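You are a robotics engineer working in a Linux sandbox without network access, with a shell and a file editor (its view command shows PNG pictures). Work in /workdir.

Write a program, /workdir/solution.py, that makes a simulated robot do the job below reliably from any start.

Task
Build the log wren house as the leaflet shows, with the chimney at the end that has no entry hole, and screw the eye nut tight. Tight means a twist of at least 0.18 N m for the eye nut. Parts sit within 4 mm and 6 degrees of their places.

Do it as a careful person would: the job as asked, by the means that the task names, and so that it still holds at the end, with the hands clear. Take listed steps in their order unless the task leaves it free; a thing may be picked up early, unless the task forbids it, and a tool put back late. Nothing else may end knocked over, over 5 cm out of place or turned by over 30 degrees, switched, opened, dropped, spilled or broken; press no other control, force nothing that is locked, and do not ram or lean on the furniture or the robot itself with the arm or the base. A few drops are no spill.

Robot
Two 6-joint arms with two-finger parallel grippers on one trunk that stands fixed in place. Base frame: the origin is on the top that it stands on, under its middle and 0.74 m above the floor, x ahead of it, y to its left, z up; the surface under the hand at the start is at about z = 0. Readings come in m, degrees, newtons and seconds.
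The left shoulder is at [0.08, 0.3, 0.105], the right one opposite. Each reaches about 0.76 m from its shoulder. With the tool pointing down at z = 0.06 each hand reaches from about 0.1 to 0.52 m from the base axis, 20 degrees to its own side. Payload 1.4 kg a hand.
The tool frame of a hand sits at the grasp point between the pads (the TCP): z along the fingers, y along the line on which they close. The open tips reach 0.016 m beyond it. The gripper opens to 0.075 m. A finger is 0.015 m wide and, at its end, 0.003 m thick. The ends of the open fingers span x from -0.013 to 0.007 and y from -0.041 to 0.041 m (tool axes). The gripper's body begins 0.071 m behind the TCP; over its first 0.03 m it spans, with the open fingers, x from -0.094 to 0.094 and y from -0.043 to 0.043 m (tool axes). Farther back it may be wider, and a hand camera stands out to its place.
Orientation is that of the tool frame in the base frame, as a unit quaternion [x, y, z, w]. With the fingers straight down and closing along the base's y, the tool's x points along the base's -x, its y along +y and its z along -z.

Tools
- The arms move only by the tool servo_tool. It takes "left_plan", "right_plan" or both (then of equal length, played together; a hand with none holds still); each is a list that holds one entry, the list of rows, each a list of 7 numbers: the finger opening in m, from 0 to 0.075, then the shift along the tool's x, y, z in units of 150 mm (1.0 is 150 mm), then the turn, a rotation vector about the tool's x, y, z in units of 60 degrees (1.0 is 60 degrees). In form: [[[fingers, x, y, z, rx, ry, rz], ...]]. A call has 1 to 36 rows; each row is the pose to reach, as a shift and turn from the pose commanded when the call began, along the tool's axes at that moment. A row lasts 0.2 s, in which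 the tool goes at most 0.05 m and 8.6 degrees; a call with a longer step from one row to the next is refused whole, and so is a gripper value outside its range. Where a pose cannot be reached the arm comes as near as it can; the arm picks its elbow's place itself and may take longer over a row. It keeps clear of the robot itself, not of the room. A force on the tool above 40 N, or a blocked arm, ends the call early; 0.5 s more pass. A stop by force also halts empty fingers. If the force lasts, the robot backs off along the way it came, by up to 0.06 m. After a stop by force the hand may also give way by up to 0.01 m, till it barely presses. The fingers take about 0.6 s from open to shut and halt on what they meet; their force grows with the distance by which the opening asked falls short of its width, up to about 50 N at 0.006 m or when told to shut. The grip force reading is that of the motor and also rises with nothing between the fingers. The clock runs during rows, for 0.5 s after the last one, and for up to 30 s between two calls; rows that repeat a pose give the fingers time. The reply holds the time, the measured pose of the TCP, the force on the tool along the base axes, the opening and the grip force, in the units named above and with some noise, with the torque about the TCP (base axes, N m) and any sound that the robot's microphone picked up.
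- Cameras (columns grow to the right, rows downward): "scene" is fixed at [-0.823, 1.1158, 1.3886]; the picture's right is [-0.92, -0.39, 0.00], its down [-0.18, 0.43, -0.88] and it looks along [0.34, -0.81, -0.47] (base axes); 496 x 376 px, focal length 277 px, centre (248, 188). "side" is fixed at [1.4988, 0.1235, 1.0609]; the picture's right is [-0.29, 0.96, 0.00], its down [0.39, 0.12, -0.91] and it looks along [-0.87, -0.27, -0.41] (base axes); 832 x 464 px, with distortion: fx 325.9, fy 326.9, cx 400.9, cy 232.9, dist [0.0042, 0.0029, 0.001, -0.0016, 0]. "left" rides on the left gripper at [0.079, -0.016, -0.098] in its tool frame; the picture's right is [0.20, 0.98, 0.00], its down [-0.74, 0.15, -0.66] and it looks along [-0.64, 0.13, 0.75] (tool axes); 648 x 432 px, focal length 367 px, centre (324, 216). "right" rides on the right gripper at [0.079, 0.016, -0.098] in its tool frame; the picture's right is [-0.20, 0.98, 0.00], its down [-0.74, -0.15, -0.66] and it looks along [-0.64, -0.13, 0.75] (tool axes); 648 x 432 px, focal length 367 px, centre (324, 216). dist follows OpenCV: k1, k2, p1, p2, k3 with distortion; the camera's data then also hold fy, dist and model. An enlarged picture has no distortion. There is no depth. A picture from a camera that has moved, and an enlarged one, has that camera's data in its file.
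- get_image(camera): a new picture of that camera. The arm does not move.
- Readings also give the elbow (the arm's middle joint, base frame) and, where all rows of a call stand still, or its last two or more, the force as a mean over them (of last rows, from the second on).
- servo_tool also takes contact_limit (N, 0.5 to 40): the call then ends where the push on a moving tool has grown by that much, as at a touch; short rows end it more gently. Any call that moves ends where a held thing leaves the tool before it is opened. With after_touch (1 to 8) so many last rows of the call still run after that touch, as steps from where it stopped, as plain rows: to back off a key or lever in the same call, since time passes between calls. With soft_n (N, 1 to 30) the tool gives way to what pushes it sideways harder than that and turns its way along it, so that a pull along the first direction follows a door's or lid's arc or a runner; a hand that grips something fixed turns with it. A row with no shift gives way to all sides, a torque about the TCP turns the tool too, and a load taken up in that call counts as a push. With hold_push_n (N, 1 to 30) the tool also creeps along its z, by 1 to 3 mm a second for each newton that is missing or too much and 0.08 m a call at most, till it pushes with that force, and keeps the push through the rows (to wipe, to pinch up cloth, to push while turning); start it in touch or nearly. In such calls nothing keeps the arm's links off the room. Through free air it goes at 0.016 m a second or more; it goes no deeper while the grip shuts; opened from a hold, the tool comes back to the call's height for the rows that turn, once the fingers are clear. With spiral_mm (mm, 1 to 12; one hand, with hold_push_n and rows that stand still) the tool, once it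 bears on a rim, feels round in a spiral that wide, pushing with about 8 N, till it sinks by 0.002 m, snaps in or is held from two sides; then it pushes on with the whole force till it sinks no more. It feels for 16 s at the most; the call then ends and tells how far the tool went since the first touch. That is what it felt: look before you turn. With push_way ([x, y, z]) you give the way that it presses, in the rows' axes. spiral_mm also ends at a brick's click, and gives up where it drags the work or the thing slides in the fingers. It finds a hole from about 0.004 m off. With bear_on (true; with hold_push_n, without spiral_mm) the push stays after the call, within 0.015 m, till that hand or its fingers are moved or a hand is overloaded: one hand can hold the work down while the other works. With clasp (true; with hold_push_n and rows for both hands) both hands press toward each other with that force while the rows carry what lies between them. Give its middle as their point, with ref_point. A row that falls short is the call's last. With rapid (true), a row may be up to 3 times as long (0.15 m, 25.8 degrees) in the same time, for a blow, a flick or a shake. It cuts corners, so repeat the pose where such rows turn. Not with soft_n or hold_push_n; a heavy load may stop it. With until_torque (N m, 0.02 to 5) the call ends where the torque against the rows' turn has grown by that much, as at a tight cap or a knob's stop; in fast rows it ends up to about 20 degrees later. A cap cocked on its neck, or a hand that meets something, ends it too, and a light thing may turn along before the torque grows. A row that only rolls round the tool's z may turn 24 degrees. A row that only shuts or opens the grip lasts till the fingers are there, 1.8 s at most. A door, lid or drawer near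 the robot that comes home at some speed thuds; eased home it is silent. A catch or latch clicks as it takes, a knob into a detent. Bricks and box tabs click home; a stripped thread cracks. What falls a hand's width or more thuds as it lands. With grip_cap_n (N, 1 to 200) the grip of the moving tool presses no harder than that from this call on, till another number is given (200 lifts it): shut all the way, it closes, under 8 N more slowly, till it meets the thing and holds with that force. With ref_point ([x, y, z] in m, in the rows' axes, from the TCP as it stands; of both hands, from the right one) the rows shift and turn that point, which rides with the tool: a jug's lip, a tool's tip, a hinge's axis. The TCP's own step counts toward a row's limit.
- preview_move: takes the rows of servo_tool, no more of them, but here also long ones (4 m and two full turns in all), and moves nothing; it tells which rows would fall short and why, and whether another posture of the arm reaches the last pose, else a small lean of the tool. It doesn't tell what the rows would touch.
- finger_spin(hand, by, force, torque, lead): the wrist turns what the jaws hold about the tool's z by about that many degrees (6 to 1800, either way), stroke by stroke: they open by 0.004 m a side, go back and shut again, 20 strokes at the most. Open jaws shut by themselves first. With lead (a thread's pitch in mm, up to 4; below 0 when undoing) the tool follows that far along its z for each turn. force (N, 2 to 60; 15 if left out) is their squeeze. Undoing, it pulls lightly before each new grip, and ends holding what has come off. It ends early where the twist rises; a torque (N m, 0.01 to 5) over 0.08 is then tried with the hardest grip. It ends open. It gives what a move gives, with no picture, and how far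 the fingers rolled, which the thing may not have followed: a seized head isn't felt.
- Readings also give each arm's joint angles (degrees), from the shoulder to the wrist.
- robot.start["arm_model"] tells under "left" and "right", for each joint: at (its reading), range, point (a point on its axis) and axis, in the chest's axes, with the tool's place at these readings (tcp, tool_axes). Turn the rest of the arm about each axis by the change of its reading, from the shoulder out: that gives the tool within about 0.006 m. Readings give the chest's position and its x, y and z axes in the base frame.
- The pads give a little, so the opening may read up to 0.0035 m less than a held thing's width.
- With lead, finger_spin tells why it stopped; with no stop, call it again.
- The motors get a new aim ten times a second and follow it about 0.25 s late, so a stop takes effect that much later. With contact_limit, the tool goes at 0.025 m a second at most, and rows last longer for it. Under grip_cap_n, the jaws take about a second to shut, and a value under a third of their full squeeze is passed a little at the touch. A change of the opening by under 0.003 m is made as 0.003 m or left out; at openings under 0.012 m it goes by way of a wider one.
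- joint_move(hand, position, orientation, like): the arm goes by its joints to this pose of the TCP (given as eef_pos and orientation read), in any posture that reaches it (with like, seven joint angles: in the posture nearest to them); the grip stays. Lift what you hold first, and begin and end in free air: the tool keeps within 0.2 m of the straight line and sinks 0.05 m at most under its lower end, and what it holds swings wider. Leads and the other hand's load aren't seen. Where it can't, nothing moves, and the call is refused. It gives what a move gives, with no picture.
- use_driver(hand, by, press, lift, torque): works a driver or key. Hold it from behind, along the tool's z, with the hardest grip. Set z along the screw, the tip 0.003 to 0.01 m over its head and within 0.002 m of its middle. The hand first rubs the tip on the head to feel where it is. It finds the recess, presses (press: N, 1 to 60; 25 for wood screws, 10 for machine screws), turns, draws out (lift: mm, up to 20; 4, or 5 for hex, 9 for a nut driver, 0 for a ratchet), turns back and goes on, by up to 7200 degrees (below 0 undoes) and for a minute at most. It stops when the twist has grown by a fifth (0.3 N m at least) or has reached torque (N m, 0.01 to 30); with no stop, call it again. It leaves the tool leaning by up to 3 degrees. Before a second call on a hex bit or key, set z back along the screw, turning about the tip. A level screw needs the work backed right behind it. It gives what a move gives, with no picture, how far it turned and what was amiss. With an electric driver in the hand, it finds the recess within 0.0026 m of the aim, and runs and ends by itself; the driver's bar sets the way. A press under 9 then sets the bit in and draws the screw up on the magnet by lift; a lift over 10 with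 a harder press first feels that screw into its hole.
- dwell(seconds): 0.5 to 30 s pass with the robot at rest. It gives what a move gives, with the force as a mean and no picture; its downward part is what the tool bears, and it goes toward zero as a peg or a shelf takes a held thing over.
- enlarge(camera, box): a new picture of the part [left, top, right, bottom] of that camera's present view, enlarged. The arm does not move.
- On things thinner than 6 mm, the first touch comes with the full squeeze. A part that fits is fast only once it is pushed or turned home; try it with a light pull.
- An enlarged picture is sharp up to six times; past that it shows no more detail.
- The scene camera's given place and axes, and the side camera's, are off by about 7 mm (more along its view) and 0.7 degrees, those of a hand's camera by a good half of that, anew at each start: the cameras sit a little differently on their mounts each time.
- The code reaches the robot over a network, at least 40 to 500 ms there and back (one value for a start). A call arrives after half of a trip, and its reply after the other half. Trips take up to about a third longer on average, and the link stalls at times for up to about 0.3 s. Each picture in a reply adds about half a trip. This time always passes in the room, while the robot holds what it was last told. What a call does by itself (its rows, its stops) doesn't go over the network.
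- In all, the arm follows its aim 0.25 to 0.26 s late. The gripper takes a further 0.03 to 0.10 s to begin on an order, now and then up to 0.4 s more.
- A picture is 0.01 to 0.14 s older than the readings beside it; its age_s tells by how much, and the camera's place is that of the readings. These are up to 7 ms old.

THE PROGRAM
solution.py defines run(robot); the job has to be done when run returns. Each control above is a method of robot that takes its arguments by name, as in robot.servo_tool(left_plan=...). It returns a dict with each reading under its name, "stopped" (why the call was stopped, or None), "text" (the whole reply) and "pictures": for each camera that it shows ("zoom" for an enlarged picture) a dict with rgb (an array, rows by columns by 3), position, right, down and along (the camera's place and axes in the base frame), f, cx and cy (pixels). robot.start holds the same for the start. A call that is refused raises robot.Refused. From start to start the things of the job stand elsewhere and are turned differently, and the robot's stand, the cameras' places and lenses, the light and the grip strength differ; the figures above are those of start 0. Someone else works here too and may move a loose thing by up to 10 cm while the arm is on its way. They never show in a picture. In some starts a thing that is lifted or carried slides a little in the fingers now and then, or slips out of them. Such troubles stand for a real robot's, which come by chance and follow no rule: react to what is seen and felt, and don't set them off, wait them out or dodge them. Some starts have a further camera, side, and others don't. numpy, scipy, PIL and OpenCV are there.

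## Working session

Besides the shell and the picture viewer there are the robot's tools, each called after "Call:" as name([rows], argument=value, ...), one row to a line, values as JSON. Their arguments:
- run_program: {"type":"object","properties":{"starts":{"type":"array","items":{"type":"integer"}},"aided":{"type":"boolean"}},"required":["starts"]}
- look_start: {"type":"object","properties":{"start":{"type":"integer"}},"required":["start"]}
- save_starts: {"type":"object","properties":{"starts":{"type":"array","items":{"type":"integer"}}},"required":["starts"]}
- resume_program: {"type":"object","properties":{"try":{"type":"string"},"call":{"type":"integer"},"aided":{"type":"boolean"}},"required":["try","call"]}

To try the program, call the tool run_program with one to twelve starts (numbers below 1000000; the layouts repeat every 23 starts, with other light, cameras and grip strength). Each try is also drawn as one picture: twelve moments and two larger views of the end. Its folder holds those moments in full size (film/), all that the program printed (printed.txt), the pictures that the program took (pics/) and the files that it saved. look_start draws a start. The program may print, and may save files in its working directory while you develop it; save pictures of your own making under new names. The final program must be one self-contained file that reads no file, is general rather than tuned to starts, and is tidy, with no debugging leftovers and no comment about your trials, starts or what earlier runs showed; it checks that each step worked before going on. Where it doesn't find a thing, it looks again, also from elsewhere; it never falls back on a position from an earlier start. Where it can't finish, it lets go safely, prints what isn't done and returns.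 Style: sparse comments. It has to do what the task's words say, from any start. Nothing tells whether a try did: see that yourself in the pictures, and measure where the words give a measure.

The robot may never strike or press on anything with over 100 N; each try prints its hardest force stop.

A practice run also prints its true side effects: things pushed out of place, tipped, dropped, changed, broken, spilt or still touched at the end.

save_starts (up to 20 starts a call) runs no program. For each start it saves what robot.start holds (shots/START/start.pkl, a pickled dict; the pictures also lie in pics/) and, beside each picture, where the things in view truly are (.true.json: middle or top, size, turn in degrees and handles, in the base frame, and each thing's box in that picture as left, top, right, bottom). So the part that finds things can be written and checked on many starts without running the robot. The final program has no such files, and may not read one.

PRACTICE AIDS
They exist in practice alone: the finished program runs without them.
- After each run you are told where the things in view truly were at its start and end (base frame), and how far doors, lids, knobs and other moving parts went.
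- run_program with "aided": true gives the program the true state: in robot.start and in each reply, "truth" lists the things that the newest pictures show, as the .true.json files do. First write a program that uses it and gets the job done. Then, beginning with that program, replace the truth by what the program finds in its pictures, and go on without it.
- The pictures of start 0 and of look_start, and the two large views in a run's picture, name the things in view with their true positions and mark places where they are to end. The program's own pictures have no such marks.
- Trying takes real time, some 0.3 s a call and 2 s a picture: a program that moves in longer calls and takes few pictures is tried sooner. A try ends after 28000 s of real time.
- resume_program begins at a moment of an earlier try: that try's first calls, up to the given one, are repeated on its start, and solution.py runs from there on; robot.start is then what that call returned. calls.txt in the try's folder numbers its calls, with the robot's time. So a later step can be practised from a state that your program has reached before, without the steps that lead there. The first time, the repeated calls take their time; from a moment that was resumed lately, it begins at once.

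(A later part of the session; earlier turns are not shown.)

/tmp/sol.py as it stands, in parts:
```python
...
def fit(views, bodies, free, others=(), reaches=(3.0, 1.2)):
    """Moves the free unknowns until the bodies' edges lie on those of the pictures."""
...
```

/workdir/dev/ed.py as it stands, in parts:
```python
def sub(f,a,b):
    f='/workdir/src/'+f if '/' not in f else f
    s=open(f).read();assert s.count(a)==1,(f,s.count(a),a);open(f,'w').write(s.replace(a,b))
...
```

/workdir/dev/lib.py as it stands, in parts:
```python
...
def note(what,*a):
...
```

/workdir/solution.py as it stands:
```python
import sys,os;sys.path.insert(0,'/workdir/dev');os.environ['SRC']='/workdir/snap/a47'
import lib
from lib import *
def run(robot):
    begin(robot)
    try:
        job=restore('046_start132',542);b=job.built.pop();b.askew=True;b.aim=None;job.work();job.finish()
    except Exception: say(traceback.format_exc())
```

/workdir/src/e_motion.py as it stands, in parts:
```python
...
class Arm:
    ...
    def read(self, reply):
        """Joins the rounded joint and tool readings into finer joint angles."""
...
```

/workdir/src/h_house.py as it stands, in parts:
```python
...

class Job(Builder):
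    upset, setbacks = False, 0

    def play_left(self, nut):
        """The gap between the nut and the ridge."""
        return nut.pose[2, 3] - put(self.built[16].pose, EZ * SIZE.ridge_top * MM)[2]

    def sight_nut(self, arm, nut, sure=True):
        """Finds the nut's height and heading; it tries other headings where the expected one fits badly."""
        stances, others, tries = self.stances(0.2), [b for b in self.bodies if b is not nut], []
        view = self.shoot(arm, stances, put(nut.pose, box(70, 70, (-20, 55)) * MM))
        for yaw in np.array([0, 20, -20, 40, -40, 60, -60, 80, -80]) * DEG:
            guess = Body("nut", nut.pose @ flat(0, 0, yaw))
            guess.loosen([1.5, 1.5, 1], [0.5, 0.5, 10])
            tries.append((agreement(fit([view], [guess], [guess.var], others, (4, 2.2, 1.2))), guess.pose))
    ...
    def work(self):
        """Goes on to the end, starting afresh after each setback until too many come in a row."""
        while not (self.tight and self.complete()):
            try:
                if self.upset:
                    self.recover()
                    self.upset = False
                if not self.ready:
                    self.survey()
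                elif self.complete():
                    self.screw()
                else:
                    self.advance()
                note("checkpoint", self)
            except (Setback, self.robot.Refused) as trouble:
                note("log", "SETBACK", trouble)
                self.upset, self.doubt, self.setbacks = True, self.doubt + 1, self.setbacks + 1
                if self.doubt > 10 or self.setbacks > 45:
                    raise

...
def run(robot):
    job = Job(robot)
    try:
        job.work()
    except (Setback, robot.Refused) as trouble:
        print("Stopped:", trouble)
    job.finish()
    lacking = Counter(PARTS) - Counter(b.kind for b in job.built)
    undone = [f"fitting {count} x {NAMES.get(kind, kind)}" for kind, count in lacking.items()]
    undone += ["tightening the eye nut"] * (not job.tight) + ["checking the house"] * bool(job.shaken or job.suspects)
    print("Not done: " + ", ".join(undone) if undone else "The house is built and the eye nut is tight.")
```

View /workdir/runs/046_start130/film.png

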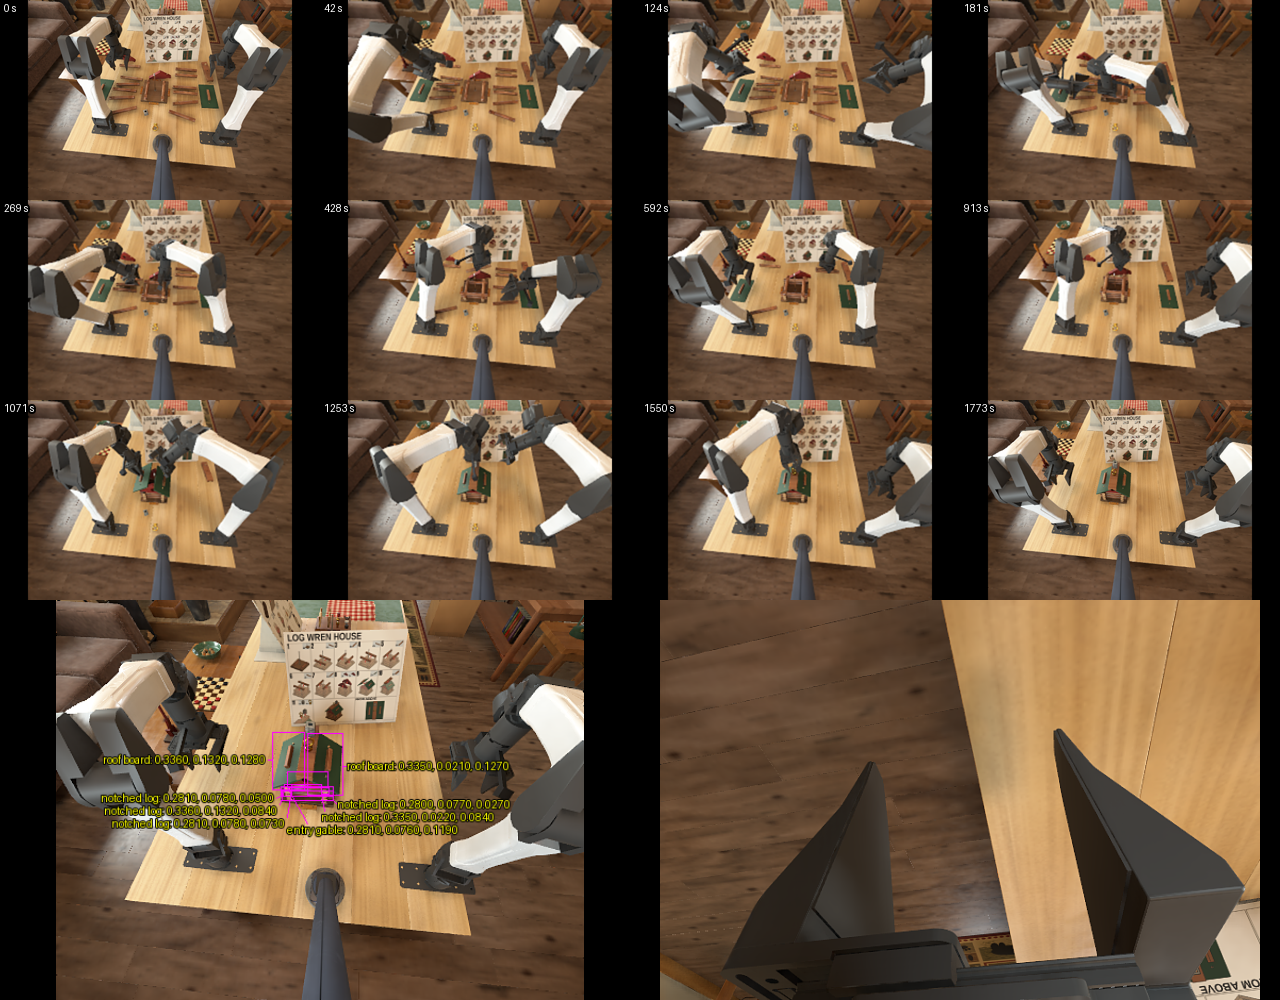

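```bash
cd /workdir/dev; python - <<'E'
from ed import *
sub('h_house.py','''class Job(Builder):
    upset, setbacks = False, 0

''','''class Job(Builder):
    def __init__(self, robot):
        super().__init__(robot)
        # A ValueError comes of a degenerate fit.
        self.troubles, self.upset, self.setbacks = (Setback, robot.Refused, ValueError), False, 0

''')
sub('h_house.py','''            except (Setback, self.robot.Refused) as trouble:
                note("log", "SETBACK", trouble)
''','''            except self.troubles as trouble:
                note("log", "SETBACK", repr(trouble), traceback.format_exc() if isinstance(trouble, ValueError) else "")
''')
sub('h_house.py','''            except (Setback, self.robot.Refused) as trouble:
                print("While''','''            except self.troubles as trouble:
                print("While''')
sub('h_house.py','''    except (Setback, robot.Refused) as trouble:
''','''    except job.troubles as trouble:
''')
E
python build.py /tmp/sol.py; grep -n "#" /tmp/sol.py; grep -n "note\b\|open(\|pickle\|print(" /tmp/sol.py; python -m pyflakes /tmp/sol.py 2>&1 | head; sed -n '/^class Job/,$p' /tmp/sol.py
```

```text
2467 lines; long: 0 []
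22:# ---------------------------------------------------------------- geometry
106:# ---------------------------------------------------------------- kinematics
162:# ---------------------------------------------------------------- shapes of the parts
247:# The kit's measures in millimetres; _l, _w and _h are half lengths, widths and heights.
361:    # Where the house will stand, and where things may stand before the table has been looked at.
411:# ---------------------------------------------------------------- poses as unknowns
446:        # With the fingers down, the grasp point is read to within a few millimetres.
565:# ---------------------------------------------------------------- fitting edges
786:# ---------------------------------------------------------------- finding parts by colour and outline
790:# Roll and pitch (degrees) with which each kind can lie on the table; the usual one first.
973:        # The second relief leaves out what may overhang the part.
1039:# ---------------------------------------------------------------- moving
1178:        # The bulk of the hand keeps farther off the parts than its tips; a part that is astray may lie anywhere.
1326:# ---------------------------------------------------------------- looking
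1418:# ---------------------------------------------------------------- getting to know the table
1695:# ---------------------------------------------------------------- grasps
1765:# ---------------------------------------------------------------- choosing how to move a part
1886:# ---------------------------------------------------------------- handling parts
2023:# ---------------------------------------------------------------- building
2164:            # The rod stands in its hole.
2305:# ---------------------------------------------------------------- the eye nut
2315:        # A ValueError comes of a degenerate fit.
2423:        # The roof and all that is on it get a last look.
2453:                print("While clearing the hands:", trouble)
2461:        print("Stopped:", trouble)
2466:    print("Not done: " + ", ".join(undone) if undone else "The house is built and the eye nut is tight.")
python3.13: No module named pyflakes
class Job(Builder):
    def __init__(self, robot):
        super().__init__(robot)
        # A ValueError comes of a degenerate fit.
        self.troubles, self.upset, self.setbacks = (Setback, robot.Refused, ValueError), False, 0

    def play_left(self, nut):
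        """The gap between the nut and the ridge."""
        return nut.pose[2, 3] - put(self.built[16].pose, EZ * SIZE.ridge_top * MM)[2]

    def sight_nut(self, arm, nut, sure=True):
        """Finds the nut's height and heading; it tries other headings where the expected one fits badly."""
        stances, others, tries = self.stances(0.2), [b for b in self.bodies if b is not nut], []
        view = self.shoot(arm, stances, put(nut.pose, box(70, 70, (-20, 55)) * MM))
        for yaw in np.array([0, 20, -20, 40, -40, 60, -60, 80, -80]) * DEG:
            guess = Body("nut", nut.pose @ flat(0, 0, yaw))
            guess.loosen([1.5, 1.5, 1], [0.5, 0.5, 10])
            tries.append((agreement(fit([view], [guess], [guess.var], others, (4, 2.2, 1.2))), guess.pose))
            if sure and tries[-1][0] > 0.65:
                break
        score, pose = max(tries, key=lambda t: t[0])
        nut.set(flat(*pose[:2, 3], yaw_of(pose), pose[2, 3]))
        if score < 0.4:
            self.shaken = True
            raise Setback("the nut is not seen on its rod")

    def fork(self, arm, nut, rolls, lift=0.0):
        """Tool poses astride the top of the eye, leaning outward no more than the wrist needs."""
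        top = shift(nut.pose[:3, 3] + (EYE_TOP + lift) * EZ) @ flat(0, 0, self.bearing(arm, nut))
        T = top @ frame(about(1, -np.arange(0, 36, 0.25) * DEG) @ DOWN) @ flat(0, 0, np.reshape(rolls, (-1, 1)))
        T = T @ shift(3 * MM, 0, -3 * MM)
        return T[np.arange(len(T)), (leeway(arm.side, arm.model.joints(T)) > 2 * DEG).argmax(1)]

    def bearing(self, arm, nut):
        return math.atan2(nut.pose[1, 3] - 0.3 * arm.side, nut.pose[0, 3] - 0.06)

    def run_down(self, nut):
        """Twirls the nut down its thread between half-open fingers until it resists."""
        arm, hover = self.arms[1 if nut.pose[1, 3] > 0 else -1], 22 * MM

        def aligned():
            return (self.bearing(arm, nut) - yaw_of(nut.pose) + FORK_END) % math.pi - FORK_END

        def sweep(a, b):
            rolls = np.linspace(a, b, int(abs(b - a) / (6.5 * DEG)) + 2)
            self.play(arm, arm.joints(self.fork(arm, nut, rolls)), hold=1)

        self.park(self.arms[-arm.side])
        roll = aligned()
        self.go(arm, self.fork(arm, nut, roll, hover)[0], 0.046)
        self.sight_nut(arm, nut, sure=False)
        self.line(arm, self.fork(arm, nut, roll)[0], step=8 * MM, hold=1)
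        resists = False
        for _ in range(20):
            sweep(roll, aligned())
            self.grip(arm, 0.012, hold=2)
            for start, roll in itertools.pairwise(np.linspace(aligned(), FORK_END, 3)):
                sweep(start, roll)
                resists = arm.squeeze > 4.5
                if resists:
                    break
            nut.set(flat(*nut.pose[:2, 3], self.bearing(arm, nut) - roll + 15 * DEG, nut.pose[2, 3] - 0.4 * MM))
            self.grip(arm, 0.046, hold=1)
            self.sight_nut(arm, nut)
            if resists:
                break
        self.line(arm, self.fork(arm, nut, roll, hover)[0], step=8 * MM, hold=1)

    def wrench(self, nut):
        """One stroke with a firm grip on the eye; tells if the twist came up to tight."""
        up, steps, choices = shift(EYE_GRASPS.rise * EZ), flat(0, 0, np.arange(10, -150, -10) * DEG), []
        for arm, (G, cost) in itertools.product(self.arms.values(), zip(EYE_GRASPS.grasps, EYE_GRASPS.costs)):
            free = np.isfinite(self.rate(arm, nut, nut.pose @ steps @ G, up[:3, 3], EYE_GRASPS.openings[0]))
            count = np.argmin(np.r_[free, False])
            choices.append((count - cost / 2 - self.random.random() * self.doubt, count, arm, G))
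        _, count, arm, G = max(choices, key=lambda c: c[0])
        if count < 4:
            raise Setback("the eye nut is out of reach")
        self.park(self.arms[-arm.side])
        self.go(arm, up @ nut.pose @ steps[0] @ G, EYE_GRASPS.openings[0])
        self.sight_nut(arm, nut, sure=False)
        self.line(arm, up @ nut.pose @ steps[0] @ G, up @ nut.pose @ G, step=8 * MM, hold=1)
        wanted = max(arm.torque[2] + TIGHT, TIGHT_READING)
        self.line(arm, nut.pose @ G, step=6 * MM, hold=1)
        self.grip(arm, 0.0, hold=1)
        gripped, tight = 3.5 * MM < arm.opening < 8 * MM, False
        start, held = nut.pose, inv(arm.pose()) @ nut.pose
        for step in steps[2:count] if gripped else ():
            self.line(arm, start @ step @ G, step=8 * MM, hold=1)
            nut.set(flat(*start[:2, 3], yaw_of(arm.pose() @ held), start[2, 3]))
            twist = arm.torque[2]
            if twist > wanted - 0.03:
                self.call("dwell", seconds=0.5)
                tight = (twist + arm.torque[2]) / 2 > wanted
                if tight:
                    break
        self.grip(arm, EYE_GRASPS.openings[0], hold=1)
        self.line(arm, up @ nut.pose @ G, step=8 * MM, hold=1)
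        self.sight_nut(arm, nut)
        return tight

    def screw(self):
        nut = self.fitted("nut")
        if self.play_left(nut) > 1.5 * MM:
            self.run_down(nut)
        for _ in range(8):
            if self.wrench(nut):
                self.tight = self.play_left(nut) < 2 * MM
                break
        if not self.tight:
            raise Setback("the eye nut does not come tight")
        # The roof and all that is on it get a last look.
        self.suspects = self.built[14:]

    def complete(self):
        return len(self.built) == len(PARTS) and not (self.shaken or self.suspects)

    def work(self):
        """Goes on to the end, starting afresh after each setback until too many come in a row."""
        while not (self.tight and self.complete()):
            try:
                if self.upset:
                    self.recover()
                    self.upset = False
                if not self.ready:
                    self.survey()
                elif self.complete():
                    self.screw()
                else:
                    self.advance()
            except self.troubles as trouble:
                self.upset, self.doubt, self.setbacks = True, self.doubt + 1, self.setbacks + 1
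                if self.doubt > 10 or self.setbacks > 45:
                    raise

    def finish(self):
        """Lets go of what is held and takes both hands away from the house."""
        for step in (self.recover, *[partial(self.park, arm) for arm in self.arms.values()] * 2):
            try:
                step()
            except self.troubles as trouble:
                print("While clearing the hands:", trouble)


def run(robot):
    job = Job(robot)
    try:
        job.work()
    except job.troubles as trouble:
        print("Stopped:", trouble)
    job.finish()
    lacking = Counter(PARTS) - Counter(b.kind for b in job.built)
    undone = [f"fitting {count} x {NAMES.get(kind, kind)}" for kind, count in lacking.items()]
    undone += ["tightening the eye nut"] * (not job.tight) + ["checking the house"] * bool(job.shaken or job.suspects)
    print("Not done: " + ", ".join(undone) if undone else "The house is built and the eye nut is tight.")
```

```bash
cd /workdir; grep -ih "crack\|thud\|sound" runs/04[567]*/log.txt | sed 's/^\[[^]]*\]//' | sort | uniq -c | head; python dev/build.py; python -c "import ast;ast.parse(open('solution.py').read())"; cp solution.py /tmp/final_v1.py; rm -rf snap/a48; cp -r src snap/a48
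```

```text
2467 lines; long: 0 []
```

Call:
run_program(starts=[20,21,22,162,163,165,166,167,168,169])

```text
start 20: the program ran to its end; ended at 2212 s after 962 calls; force stops 0; side effects: none; picture: runs/048_start20/film.png
truly, at the start (base frame, m): notched log middle [0.144, 0.147, 0.011], turned 173.0 degrees; notched log middle [0.279, 0.222, 0.011], turned -92.0 degrees; notched log middle [0.33, 0.22, 0.011], turned -89.0 degrees; notched log middle [0.377, 0.216, 0.011], turned -96.0 degrees; notched log middle [0.155, -0.162, 0.011], turned 136.0 degrees; notched log middle [0.435, 0.256, 0.011], turned -90.0 degrees; notched log middle [0.503, 0.25, 0.011], turned -75.0 degrees; notched log middle [0.27, -0.172, 0.011], turned -85.0 degrees; notched log middle [0.483, -0.181, 0.011], turned -86.0 degrees; notched log middle [0.329, -0.176, 0.011], turned -88.0 degrees; notched log middle [0.38, -0.17, 0.011], turned -89.0 degrees; notched log middle [0.428, -0.166, 0.011], turned -97.0 degrees; entry gable middle [0.589, 0.362, 0.035], turned 72.0 degrees; plain gable middle [0.502, 0.027, 0.035], turned -105.0 degrees; roof board middle [0.305, 0.375, 0.011], turned -89.0 degrees; roof board middle [0.294, -0.331, 0.011], turned -88.0 degrees
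truly, at the end (base frame, m): notched log middle [0.389, 0.024, 0.027], turned 89.0 degrees; notched log middle [0.335, 0.08, 0.039], turned -2.0 degrees; notched log middle [0.389, 0.024, 0.05], turned -91.0 degrees; notched log middle [0.337, 0.081, 0.085], turned 178.0 degrees; notched log middle [0.39, 0.024, 0.073], turned 88.0 degrees; notched log middle [0.335, 0.081, 0.062], turned -2.0 degrees; notched log middle [0.28, 0.028, 0.073], turned -92.0 degrees; notched log middle [0.279, 0.026, 0.027], turned -91.0 degrees; notched log middle [0.334, -0.029, 0.084], turned 178.0 degrees; notched log middle [0.279, 0.027, 0.05], turned -91.0 degrees; notched log middle [0.334, -0.03, 0.039], turned 179.0 degrees; notched log middle [0.332, -0.029, 0.062], turned 178.0 degrees; entry gable middle [0.282, 0.028, 0.119], turned -92.0 degrees; plain gable middle [0.392, 0.025, 0.119], turned -92.0 degrees; roof board middle [0.34, 0.082, 0.128], turned -92.0 degrees; roof board middle [0.335, -0.029, 0.128], turned -92.0 degrees
The house is built and the eye nut is tight.

start 21: the program ran to its end; ended at 1240 s after 695 calls; force stops 0; side effects: none; picture: runs/048_start21/film.png
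truly, at the start (base frame, m): notched log middle [0.162, 0.105, 0.011], turned -128.0 degrees; notched log middle [0.264, 0.172, 0.011], turned -98.0 degrees; notched log middle [0.318, 0.161, 0.011], turned -95.0 degrees; notched log middle [0.368, 0.17, 0.011], turned -92.0 degrees; notched log middle [0.169, -0.233, 0.011], turned -77.0 degrees; notched log middle [0.436, 0.218, 0.011], turned -89.0 degrees; notched log middle [0.491, 0.197, 0.011], turned -89.0 degrees; notched log middle [0.267, -0.228, 0.011], turned -105.0 degrees; notched log middle [0.536, -0.267, 0.011], turned 20.0 degrees; notched log middle [0.333, -0.226, 0.011], turned -88.0 degrees; notched log middle [0.381, -0.207, 0.011], turned -87.0 degrees; notched log middle [0.43, -0.223, 0.011], turned -90.0 degrees; entry gable middle [0.535, 0.166, 0.035], turned 93.0 degrees; plain gable middle [0.527, -0.083, 0.035], turned 112.0 degrees; roof board middle [0.315, 0.333, 0.011], turned -87.0 degrees; roof board middle [0.336, -0.383, 0.011], turned -94.0 degrees
truly, at the end (base frame, m): notched log middle [0.28, -0.025, 0.027], turned -90.0 degrees; notched log middle [0.334, 0.03, 0.039], turned 0.0 degrees; notched log middle [0.389, -0.024, 0.05], turned -90.0 degrees; notched log middle [0.333, 0.03, 0.062], turned 0.0 degrees; notched log middle [0.335, 0.03, 0.084], turned -180.0 degrees; notched log middle [0.279, -0.026, 0.073], turned -90.0 degrees; notched log middle [0.389, -0.025, 0.073], turned -90.0 degrees; notched log middle [0.39, -0.025, 0.027], turned -90.0 degrees; notched log middle [0.335, -0.08, 0.084], turned 0.0 degrees; notched log middle [0.335, -0.08, 0.039], turned -180.0 degrees; notched log middle [0.279, -0.024, 0.05], turned -90.0 degrees; notched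 log middle [0.334, -0.08, 0.062], turned -180.0 degrees; entry gable middle [0.28, -0.025, 0.119], turned 90.0 degrees; plain gable middle [0.39, -0.024, 0.119], turned 90.0 degrees; roof board middle [0.335, 0.031, 0.128], turned -90.0 degrees; roof board middle [0.335, -0.08, 0.128], turned -90.0 degrees
Stopped: no grasp takes the chimney to its place
Not done: fitting 1 x chimney, fitting 1 x eye nut, tightening the eye nut

start 22: the program ran to its end; ended at 1777 s after 827 calls; force stops 0; side effects: none; picture: runs/048_start22/film.png
truly, at the start (base frame, m): notched log middle [0.07, 0.122, 0.011], turned -32.0 degrees; notched log middle [0.247, 0.215, 0.011], turned -86.0 degrees; notched log middle [0.32, 0.214, 0.011], turned -78.0 degrees; notched log middle [0.378, 0.213, 0.011], turned -88.0 degrees; notched log middle [0.181, -0.167, 0.011], turned -77.0 degrees; notched log middle [0.441, 0.217, 0.011], turned -78.0 degrees; notched log middle [0.544, 0.172, 0.011], turned -95.0 degrees; notched log middle [0.243, -0.158, 0.011], turned -90.0 degrees; notched log middle [0.536, -0.177, 0.011], turned -69.0 degrees; notched log middle [0.284, -0.162, 0.011], turned -89.0 degrees; notched log middle [0.348, -0.156, 0.011], turned -89.0 degrees; notched log middle [0.455, -0.185, 0.011], turned -95.0 degrees; entry gable middle [0.591, 0.413, 0.035], turned 14.0 degrees; plain gable middle [0.467, 0.003, 0.035], turned -80.0 degrees; roof board middle [0.359, 0.389, 0.011], turned -99.0 degrees; roof board middle [0.317, -0.321, 0.011], turned -90.0 degrees
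truly, at the end (base frame, m): notched log middle [0.389, 0.023, 0.027], turned -92.0 degrees; notched log middle [0.391, 0.024, 0.073], turned -93.0 degrees; notched log middle [0.337, 0.08, 0.039], turned -2.0 degrees; notched log middle [0.338, 0.081, 0.062], turned -2.0 degrees; notched log middle [0.39, 0.023, 0.05], turned -92.0 degrees; notched log middle [0.338, 0.081, 0.085], turned -2.0 degrees; notched log middle [0.334, -0.029, 0.084], turned -2.0 degrees; notched log middle [0.333, -0.03, 0.039], turned 178.0 degrees; notched log middle [0.281, 0.029, 0.073], turned -92.0 degrees; notched log middle [0.279, 0.026, 0.027], turned -92.0 degrees; notched log middle [0.28, 0.028, 0.05], turned -92.0 degrees; notched log middle [0.334, -0.029, 0.062], turned 178.0 degrees; entry gable middle [0.281, 0.028, 0.119], turned -92.0 degrees; plain gable middle [0.391, 0.024, 0.119], turned -92.0 degrees; roof board middle [0.337, 0.082, 0.128], turned -91.0 degrees; roof board middle [0.334, -0.03, 0.127], turned -92.0 degrees
The house is built and the eye nut is tight.

start 162: the program ran to its end; ended at 1923 s after 873 calls; force stops 0; side effects: none; picture: runs/048_start162/film.png
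truly, at the start (base frame, m): notched log middle [0.155, 0.242, 0.011], turned -105.0 degrees; notched log middle [0.271, 0.212, 0.011], turned -100.0 degrees; notched log middle [0.322, 0.227, 0.011], turned -90.0 degrees; notched log middle [0.376, 0.213, 0.011], turned -86.0 degrees; notched log middle [0.149, -0.119, 0.011], turned 66.0 degrees; notched log middle [0.43, 0.221, 0.011], turned -91.0 degrees; notched log middle [0.485, 0.241, 0.011], turned -101.0 degrees; notched log middle [0.267, -0.157, 0.011], turned -107.0 degrees; notched log middle [0.479, -0.209, 0.011], turned -82.0 degrees; notched log middle [0.329, -0.159, 0.011], turned -91.0 degrees; notched log middle [0.377, -0.158, 0.011], turned -84.0 degrees; notched log middle [0.429, -0.195, 0.011], turned -89.0 degrees; entry gable middle [0.568, 0.364, 0.035], turned -78.0 degrees; plain gable middle [0.472, 0.022, 0.035], turned -76.0 degrees; roof board middle [0.299, 0.388, 0.011], turned -95.0 degrees; roof board middle [0.224, -0.323, 0.011], turned 87.0 degrees
truly, at the end (base frame, m): notched log middle [0.336, 0.08, 0.085], turned -2.0 degrees; notched log middle [0.337, 0.08, 0.039], turned -2.0 degrees; notched log middle [0.391, 0.024, 0.05], turned -92.0 degrees; notched log middle [0.39, 0.024, 0.027], turned -92.0 degrees; notched log middle [0.279, 0.026, 0.027], turned 88.0 degrees; notched log middle [0.338, 0.08, 0.062], turned 178.0 degrees; notched log middle [0.28, 0.026, 0.073], turned 88.0 degrees; notched log middle [0.333, -0.029, 0.039], turned 178.0 degrees; notched log middle [0.333, -0.029, 0.084], turned 178.0 degrees; notched log middle [0.281, 0.027, 0.05], turned -92.0 degrees; notched log middle [0.334, -0.03, 0.062], turned 179.0 degrees; notched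 log middle [0.39, 0.023, 0.073], turned -92.0 degrees; entry gable middle [0.279, 0.028, 0.119], turned -92.0 degrees; plain gable middle [0.39, 0.025, 0.119], turned -92.0 degrees; roof board middle [0.337, 0.082, 0.128], turned -91.0 degrees; roof board middle [0.333, -0.029, 0.128], turned 88.0 degrees
The house is built and the eye nut is tight.

start 163: the program ran to its end; ended at 1737 s after 892 calls; force stops 0; side effects: none; picture: runs/048_start163/film.png
truly, at the start (base frame, m): notched log middle [0.163, 0.134, 0.011], turned 90.0 degrees; notched log middle [0.207, 0.133, 0.011], turned -86.0 degrees; notched log middle [0.28, 0.175, 0.011], turned -109.0 degrees; notched log middle [0.353, 0.168, 0.011], turned -89.0 degrees; notched log middle [0.099, -0.14, 0.011], turned -20.0 degrees; notched log middle [0.419, 0.16, 0.011], turned -96.0 degrees; notched log middle [0.516, 0.02, 0.011], turned 96.0 degrees; notched log middle [0.207, -0.283, 0.011], turned 81.0 degrees; notched log middle [0.494, -0.161, 0.011], turned -101.0 degrees; notched log middle [0.308, -0.215, 0.011], turned -90.0 degrees; notched log middle [0.374, -0.207, 0.011], turned -94.0 degrees; notched log middle [0.421, -0.223, 0.011], turned -88.0 degrees; entry gable middle [0.528, 0.283, 0.035], turned 64.0 degrees; plain gable middle [0.588, 0.103, 0.035], turned 78.0 degrees; roof board middle [0.373, 0.326, 0.011], turned -90.0 degrees; roof board middle [0.385, -0.387, 0.011], turned -86.0 degrees
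truly, at the end (base frame, m): notched log middle [0.279, -0.023, 0.05], turned 88.0 degrees; notched log middle [0.28, -0.023, 0.027], turned -92.0 degrees; notched log middle [0.337, 0.031, 0.062], turned 177.0 degrees; notched log middle [0.336, 0.03, 0.039], turned -1.0 degrees; notched log middle [0.39, -0.027, 0.027], turned 89.0 degrees; notched log middle [0.28, -0.021, 0.073], turned -92.0 degrees; notched log middle [0.39, -0.026, 0.073], turned 87.0 degrees; notched log middle [0.332, -0.079, 0.084], turned -3.0 degrees; notched log middle [0.337, 0.031, 0.085], turned 178.0 degrees; notched log middle [0.333, -0.079, 0.039], turned 178.0 degrees; notched log middle [0.333, -0.079, 0.062], turned 178.0 degrees; notched log middle [0.39, -0.027, 0.05], turned -92.0 degrees; entry gable middle [0.279, -0.022, 0.119], turned -92.0 degrees; plain gable middle [0.389, -0.026, 0.119], turned 88.0 degrees; roof board middle [0.336, 0.032, 0.128], turned -92.0 degrees; roof board middle [0.333, -0.079, 0.127], turned -92.0 degrees
The house is built and the eye nut is tight.

start 165: the program ran to its end; ended at 1078 s after 628 calls; force stops 0; side effects: none; picture: runs/048_start165/film.png
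truly, at the start (base frame, m): notched log middle [0.107, 0.134, 0.011], turned -110.0 degrees; notched log middle [0.259, 0.187, 0.011], turned -73.0 degrees; notched log middle [0.33, 0.18, 0.011], turned -84.0 degrees; notched log middle [0.386, 0.176, 0.011], turned -94.0 degrees; notched log middle [0.148, -0.169, 0.011], turned -74.0 degrees; notched log middle [0.441, 0.192, 0.011], turned -94.0 degrees; notched log middle [0.528, 0.234, 0.011], turned -89.0 degrees; notched log middle [0.245, -0.234, 0.011], turned -64.0 degrees; notched log middle [0.505, -0.22, 0.011], turned 96.0 degrees; notched log middle [0.32, -0.226, 0.011], turned -93.0 degrees; notched log middle [0.37, -0.23, 0.011], turned -96.0 degrees; notched log middle [0.438, -0.217, 0.011], turned -94.0 degrees; entry gable middle [0.611, 0.298, 0.035], turned -78.0 degrees; plain gable middle [0.505, -0.005, 0.035], turned -77.0 degrees; roof board middle [0.22, 0.341, 0.011], turned 89.0 degrees; roof board middle [0.301, -0.387, 0.011], turned -85.0 degrees
truly, at the end (base frame, m): notched log middle [0.336, 0.029, 0.062], turned 0.0 degrees; notched log middle [0.335, 0.029, 0.039], turned 0.0 degrees; notched log middle [0.281, -0.025, 0.073], turned -90.0 degrees; notched log middle [0.336, 0.03, 0.084], turned 0.0 degrees; notched log middle [0.28, -0.025, 0.027], turned -91.0 degrees; notched log middle [0.392, -0.026, 0.073], turned -90.0 degrees; notched log middle [0.336, -0.08, 0.084], turned 0.0 degrees; notched log middle [0.39, -0.026, 0.027], turned -90.0 degrees; notched log middle [0.336, -0.081, 0.062], turned 0.0 degrees; notched log middle [0.28, -0.025, 0.05], turned -90.0 degrees; notched log middle [0.335, -0.081, 0.039], turned 180.0 degrees; notched log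 middle [0.391, -0.027, 0.05], turned -90.0 degrees; entry gable middle [0.28, -0.026, 0.119], turned -90.0 degrees; plain gable middle [0.39, -0.026, 0.119], turned -90.0 degrees; roof board middle [0.336, 0.029, 0.128], turned 90.0 degrees; roof board middle [0.334, -0.082, 0.128], turned -90.0 degrees
Stopped: no grasp takes the nut to its place
Not done: fitting 1 x eye nut, tightening the eye nut

start 166: the program ran to its end; ended at 1726 s after 822 calls; force stops 0; side effects: none; picture: runs/048_start166/film.png
truly, at the start (base frame, m): notched log middle [0.124, 0.108, 0.011], turned 11.0 degrees; notched log middle [0.253, 0.114, 0.011], turned -83.0 degrees; notched log middle [0.32, 0.123, 0.011], turned -90.0 degrees; notched log middle [0.372, 0.111, 0.011], turned -96.0 degrees; notched log middle [0.194, -0.229, 0.011], turned 80.0 degrees; notched log middle [0.43, 0.121, 0.011], turned -91.0 degrees; notched log middle [0.471, 0.112, 0.011], turned -90.0 degrees; notched log middle [0.262, -0.295, 0.011], turned -97.0 degrees; notched log middle [0.476, -0.27, 0.011], turned -97.0 degrees; notched log middle [0.322, -0.257, 0.011], turned -98.0 degrees; notched log middle [0.388, -0.292, 0.011], turned -91.0 degrees; notched log middle [0.43, -0.273, 0.011], turned -90.0 degrees; entry gable middle [0.607, 0.232, 0.035], turned -50.0 degrees; plain gable middle [0.5, -0.089, 0.035], turned 98.0 degrees; roof board middle [0.298, 0.285, 0.011], turned -86.0 degrees; roof board middle [0.318, -0.447, 0.011], turned -89.0 degrees
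truly, at the end (base frame, m): notched log middle [0.28, -0.072, 0.027], turned 88.0 degrees; notched log middle [0.338, -0.017, 0.062], turned 178.0 degrees; notched log middle [0.392, -0.074, 0.073], turned -92.0 degrees; notched log middle [0.282, -0.071, 0.073], turned -92.0 degrees; notched log middle [0.391, -0.074, 0.05], turned 88.0 degrees; notched log middle [0.339, -0.018, 0.085], turned -2.0 degrees; notched log middle [0.335, -0.128, 0.084], turned -2.0 degrees; notched log middle [0.334, -0.128, 0.039], turned -2.0 degrees; notched log middle [0.39, -0.076, 0.027], turned 88.0 degrees; notched log middle [0.281, -0.071, 0.05], turned -92.0 degrees; notched log middle [0.337, -0.018, 0.039], turned 178.0 degrees; notched log middle [0.334, -0.127, 0.062], turned -2.0 degrees; entry gable middle [0.281, -0.072, 0.119], turned -92.0 degrees; plain gable middle [0.391, -0.076, 0.119], turned 88.0 degrees; roof board middle [0.339, -0.018, 0.128], turned -92.0 degrees; roof board middle [0.334, -0.129, 0.127], turned -92.0 degrees
The house is built and the eye nut is tight.

start 167: the program ran to its end; ended at 1691 s after 798 calls; force stops 0; side effects: none; picture: runs/048_start167/film.png
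truly, at the start (base frame, m): notched log middle [0.114, 0.121, 0.011], turned 178.0 degrees; notched log middle [0.261, 0.168, 0.011], turned -70.0 degrees; notched log middle [0.33, 0.158, 0.011], turned -89.0 degrees; notched log middle [0.384, 0.169, 0.011], turned -89.0 degrees; notched log middle [0.135, -0.198, 0.011], turned -94.0 degrees; notched log middle [0.433, 0.159, 0.011], turned -87.0 degrees; notched log middle [0.487, 0.15, 0.011], turned -88.0 degrees; notched log middle [0.213, -0.204, 0.011], turned -92.0 degrees; notched log middle [0.582, -0.264, 0.011], turned 144.0 degrees; notched log middle [0.329, -0.207, 0.011], turned -88.0 degrees; notched log middle [0.378, -0.219, 0.011], turned -84.0 degrees; notched log middle [0.478, -0.226, 0.011], turned -86.0 degrees; entry gable middle [0.53, 0.056, 0.035], turned 88.0 degrees; plain gable middle [0.481, -0.026, 0.035], turned -86.0 degrees; roof board middle [0.386, 0.323, 0.011], turned -89.0 degrees; roof board middle [0.317, -0.378, 0.011], turned -91.0 degrees
truly, at the end (base frame, m): notched log middle [0.28, -0.023, 0.027], turned 88.0 degrees; notched log middle [0.337, 0.03, 0.039], turned -2.0 degrees; notched log middle [0.281, -0.023, 0.05], turned -92.0 degrees; notched log middle [0.338, 0.03, 0.062], turned -2.0 degrees; notched log middle [0.337, 0.03, 0.084], turned -2.0 degrees; notched log middle [0.281, -0.023, 0.073], turned -92.0 degrees; notched log middle [0.391, -0.027, 0.073], turned -92.0 degrees; notched log middle [0.39, -0.027, 0.027], turned -92.0 degrees; notched log middle [0.334, -0.08, 0.085], turned 178.0 degrees; notched log middle [0.334, -0.079, 0.039], turned 178.0 degrees; notched log middle [0.391, -0.026, 0.05], turned -92.0 degrees; notched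 log middle [0.335, -0.08, 0.062], turned 178.0 degrees; entry gable middle [0.28, -0.022, 0.119], turned 88.0 degrees; plain gable middle [0.39, -0.025, 0.119], turned -92.0 degrees; roof board middle [0.336, 0.032, 0.128], turned -92.0 degrees; roof board middle [0.334, -0.079, 0.128], turned -92.0 degrees
The house is built and the eye nut is tight.

start 168: the program ran to its end; ended at 1564 s after 818 calls; force stops 0; side effects: none; picture: runs/048_start168/film.png
truly, at the start (base frame, m): notched log middle [0.18, 0.14, 0.011], turned -118.0 degrees; notched log middle [0.278, 0.17, 0.011], turned -100.0 degrees; notched log middle [0.33, 0.17, 0.011], turned -89.0 degrees; notched log middle [0.386, 0.192, 0.011], turned -87.0 degrees; notched log middle [0.115, -0.142, 0.011], turned 156.0 degrees; notched log middle [0.431, 0.16, 0.011], turned -92.0 degrees; notched log middle [0.499, 0.088, 0.011], turned -84.0 degrees; notched log middle [0.248, -0.257, 0.011], turned -91.0 degrees; notched log middle [0.472, -0.19, 0.011], turned -89.0 degrees; notched log middle [0.296, -0.22, 0.011], turned -91.0 degrees; notched log middle [0.385, -0.217, 0.011], turned -90.0 degrees; notched log middle [0.43, -0.223, 0.011], turned -90.0 degrees; entry gable middle [0.449, 0.323, 0.035], turned -4.0 degrees; plain gable middle [0.636, -0.263, 0.035], turned 176.0 degrees; roof board middle [0.239, 0.338, 0.011], turned 79.0 degrees; roof board middle [0.368, -0.386, 0.011], turned 88.0 degrees
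truly, at the end (base frame, m): notched log middle [0.335, 0.032, 0.039], turned -1.0 degrees; notched log middle [0.336, 0.033, 0.062], turned -1.0 degrees; notched log middle [0.338, 0.032, 0.085], turned -2.0 degrees; notched log middle [0.281, -0.022, 0.073], turned -92.0 degrees; notched log middle [0.279, -0.023, 0.027], turned 89.0 degrees; notched log middle [0.39, -0.024, 0.073], turned 88.0 degrees; notched log middle [0.334, -0.078, 0.084], turned -2.0 degrees; notched log middle [0.389, -0.025, 0.027], turned -91.0 degrees; notched log middle [0.333, -0.077, 0.061], turned 178.0 degrees; notched log middle [0.279, -0.022, 0.05], turned -91.0 degrees; notched log middle [0.333, -0.078, 0.039], turned 179.0 degrees; notched log middle [0.389, -0.024, 0.05], turned -91.0 degrees; entry gable middle [0.282, -0.021, 0.119], turned -92.0 degrees; plain gable middle [0.392, -0.025, 0.119], turned -92.0 degrees; roof board middle [0.34, 0.032, 0.128], turned 88.0 degrees; roof board middle [0.336, -0.079, 0.127], turned 88.0 degrees
The house is built and the eye nut is tight.

start 169: the program ran to its end; ended at 1819 s after 852 calls; force stops 0; side effects: none; picture: runs/048_start169/film.png
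truly, at the start (base frame, m): notched log middle [0.199, 0.213, 0.011], turned 117.0 degrees; notched log middle [0.283, 0.223, 0.011], turned -87.0 degrees; notched log middle [0.34, 0.213, 0.011], turned -87.0 degrees; notched log middle [0.385, 0.236, 0.011], turned -90.0 degrees; notched log middle [0.179, -0.159, 0.011], turned 128.0 degrees; notched log middle [0.432, 0.238, 0.011], turned -89.0 degrees; notched log middle [0.528, 0.197, 0.011], turned -91.0 degrees; notched log middle [0.28, -0.171, 0.011], turned -82.0 degrees; notched log middle [0.497, -0.205, 0.011], turned -113.0 degrees; notched log middle [0.33, -0.169, 0.011], turned -91.0 degrees; notched log middle [0.382, -0.168, 0.011], turned -84.0 degrees; notched log middle [0.43, -0.173, 0.011], turned -90.0 degrees; entry gable middle [0.586, 0.368, 0.035], turned 98.0 degrees; plain gable middle [0.515, 0.031, 0.035], turned -48.0 degrees; roof board middle [0.275, 0.387, 0.011], turned -90.0 degrees; roof board middle [0.295, -0.321, 0.011], turned -90.0 degrees
truly, at the end (base frame, m): notched log middle [0.39, 0.025, 0.05], turned 89.0 degrees; notched log middle [0.39, 0.024, 0.027], turned -92.0 degrees; notched log middle [0.336, 0.081, 0.039], turned -1.0 degrees; notched log middle [0.337, 0.082, 0.062], turned -1.0 degrees; notched log middle [0.335, -0.028, 0.062], turned 179.0 degrees; notched log middle [0.281, 0.027, 0.073], turned 89.0 degrees; notched log middle [0.391, 0.025, 0.073], turned -92.0 degrees; notched log middle [0.279, 0.027, 0.027], turned -92.0 degrees; notched log middle [0.336, 0.081, 0.084], turned 179.0 degrees; notched log middle [0.28, 0.028, 0.05], turned -91.0 degrees; notched log middle [0.333, -0.029, 0.039], turned 179.0 degrees; notched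 log middle [0.334, -0.029, 0.085], turned 179.0 degrees; entry gable middle [0.279, 0.027, 0.119], turned 89.0 degrees; plain gable middle [0.389, 0.025, 0.119], turned -91.0 degrees; roof board middle [0.334, 0.082, 0.128], turned -91.0 degrees; roof board middle [0.333, -0.03, 0.128], turned -91.0 degrees
The house is built and the eye nut is tight.
```

```bash
cd /workdir; cat dev/pics.py; ls runs/048_start21/pics | sort -n | tail -30 | tr '\n' ' '; echo; tail -45 runs/048_start21/calls.txt | tr '\n' ';'; echo; ls runs/048_start165/pics | sort -n | tail -30 | tr '\n' ' '; echo; tail -45 runs/048_start165/calls.txt | tr '\n' ';'
```

```text
from lib import *
d=glob.glob(f'/workdir/runs/{sys.argv[1]}*')[0];a,b=map(int,sys.argv[2:4]);cols=int(sys.argv[4]) if len(sys.argv)>4 else 5
P=sorted(glob.glob(d+'/pics/*.png'),key=lambda f:int(os.path.basename(f).split('_')[0]))
P=[f for f in P if a<=int(os.path.basename(f).split('_')[0])<=b]
sheet([cv2.resize(cv2.imread(f)[...,::-1],(648,432)).copy() for f in P],'/workdir/v/a.png',cols,3/cols,[os.path.basename(f) for f in P])
686_zoom.json 686_zoom.png 691_right.json 691_right.png 702_right.json 702_right.png 705_left.json 705_left.png 709_right.json 709_right.png 712_right.json 712_right.png 715_right.json 715_right.png 718_right.json 718_right.png 721_right.json 721_right.png 724_right.json 724_right.png 727_right.json 727_right.png 730_right.json 730_right.png 733_right.json 733_right.png 736_right.json 736_right.png 739_right.json 739_right.png 
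651 1156.2 s joint_move;652 1158.8 s servo_tool;653 1159.0 s get_image;654 1164.0 s joint_move;655 1169.0 s servo_tool;656 1169.2 s get_image;657 1172.8 s joint_move;658 1174.9 s servo_tool;659 1175.1 s get_image;660 1178.5 s joint_move;661 1181.8 s servo_tool;662 1182.0 s get_image;663 1183.9 s joint_move;664 1185.9 s servo_tool;665 1186.1 s get_image;666 1188.1 s joint_move;667 1189.9 s servo_tool;668 1190.1 s get_image;669 1192.2 s joint_move;670 1193.8 s servo_tool;671 1194.0 s get_image;672 1196.0 s joint_move;673 1198.2 s servo_tool;674 1198.4 s get_image;675 1200.4 s joint_move;676 1202.3 s servo_tool;677 1202.4 s get_image;678 1204.9 s joint_move;679 1207.5 s servo_tool;680 1207.6 s get_image;681 1209.5 s joint_move;682 1211.4 s servo_tool;683 1211.5 s get_image;684 1213.7 s joint_move;685 1215.6 s servo_tool;686 1215.7 s get_image;687 1217.1 s joint_move;688 1223.4 s servo_tool;689 1226.7 s joint_move;690 1234.0 s servo_tool;691 1235.7 s servo_tool;692 1236.6 s joint_move;693 1237.9 s servo_tool;694 1238.7 s joint_move;695 1240.0 s servo_tool;
621_left.json 621_left.png 631_left.json 631_left.png 635_right.json 635_right.png 638_right.json 638_right.png 641_left.json 641_left.png 644_right.json 644_right.png 647_right.json 647_right.png 651_right.json 651_right.png 654_right.json 654_right.png 657_right.json 657_right.png 660_right.json 660_right.png 663_right.json 663_right.png 666_right.json 666_right.png 669_right.json 669_right.png 672_right.json 672_right.png 
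584 1004.0 s get_image;585 1006.4 s joint_move;586 1009.5 s servo_tool;587 1009.6 s get_image;588 1012.0 s joint_move;589 1017.2 s servo_tool;590 1017.2 s get_image;591 1022.2 s joint_move;592 1028.5 s servo_tool;593 1028.6 s get_image;594 1031.0 s joint_move;595 1032.4 s servo_tool;596 1032.4 s get_image;597 1034.8 s joint_move;598 1037.3 s servo_tool;599 1037.4 s get_image;600 1039.5 s joint_move;601 1041.5 s servo_tool;602 1041.5 s get_image;603 1043.5 s joint_move;604 1045.0 s servo_tool;605 1045.1 s get_image;606 1046.8 s joint_move;607 1048.4 s servo_tool;608 1048.4 s get_image;609 1050.3 s joint_move;610 1051.8 s servo_tool;611 1051.9 s get_image;612 1053.8 s joint_move;613 1055.3 s servo_tool;614 1055.4 s get_image;615 1057.2 s joint_move;616 1058.7 s servo_tool;617 1058.8 s get_image;618 1060.7 s joint_move;619 1062.5 s servo_tool;620 1062.5 s get_image;621 1063.8 s joint_move;622 1067.8 s servo_tool;623 1069.2 s joint_move;624 1074.0 s servo_tool;625 1074.8 s joint_move;626 1075.9 s servo_tool;627 1076.7 s joint_move;628 1077.8 s servo_tool;
```

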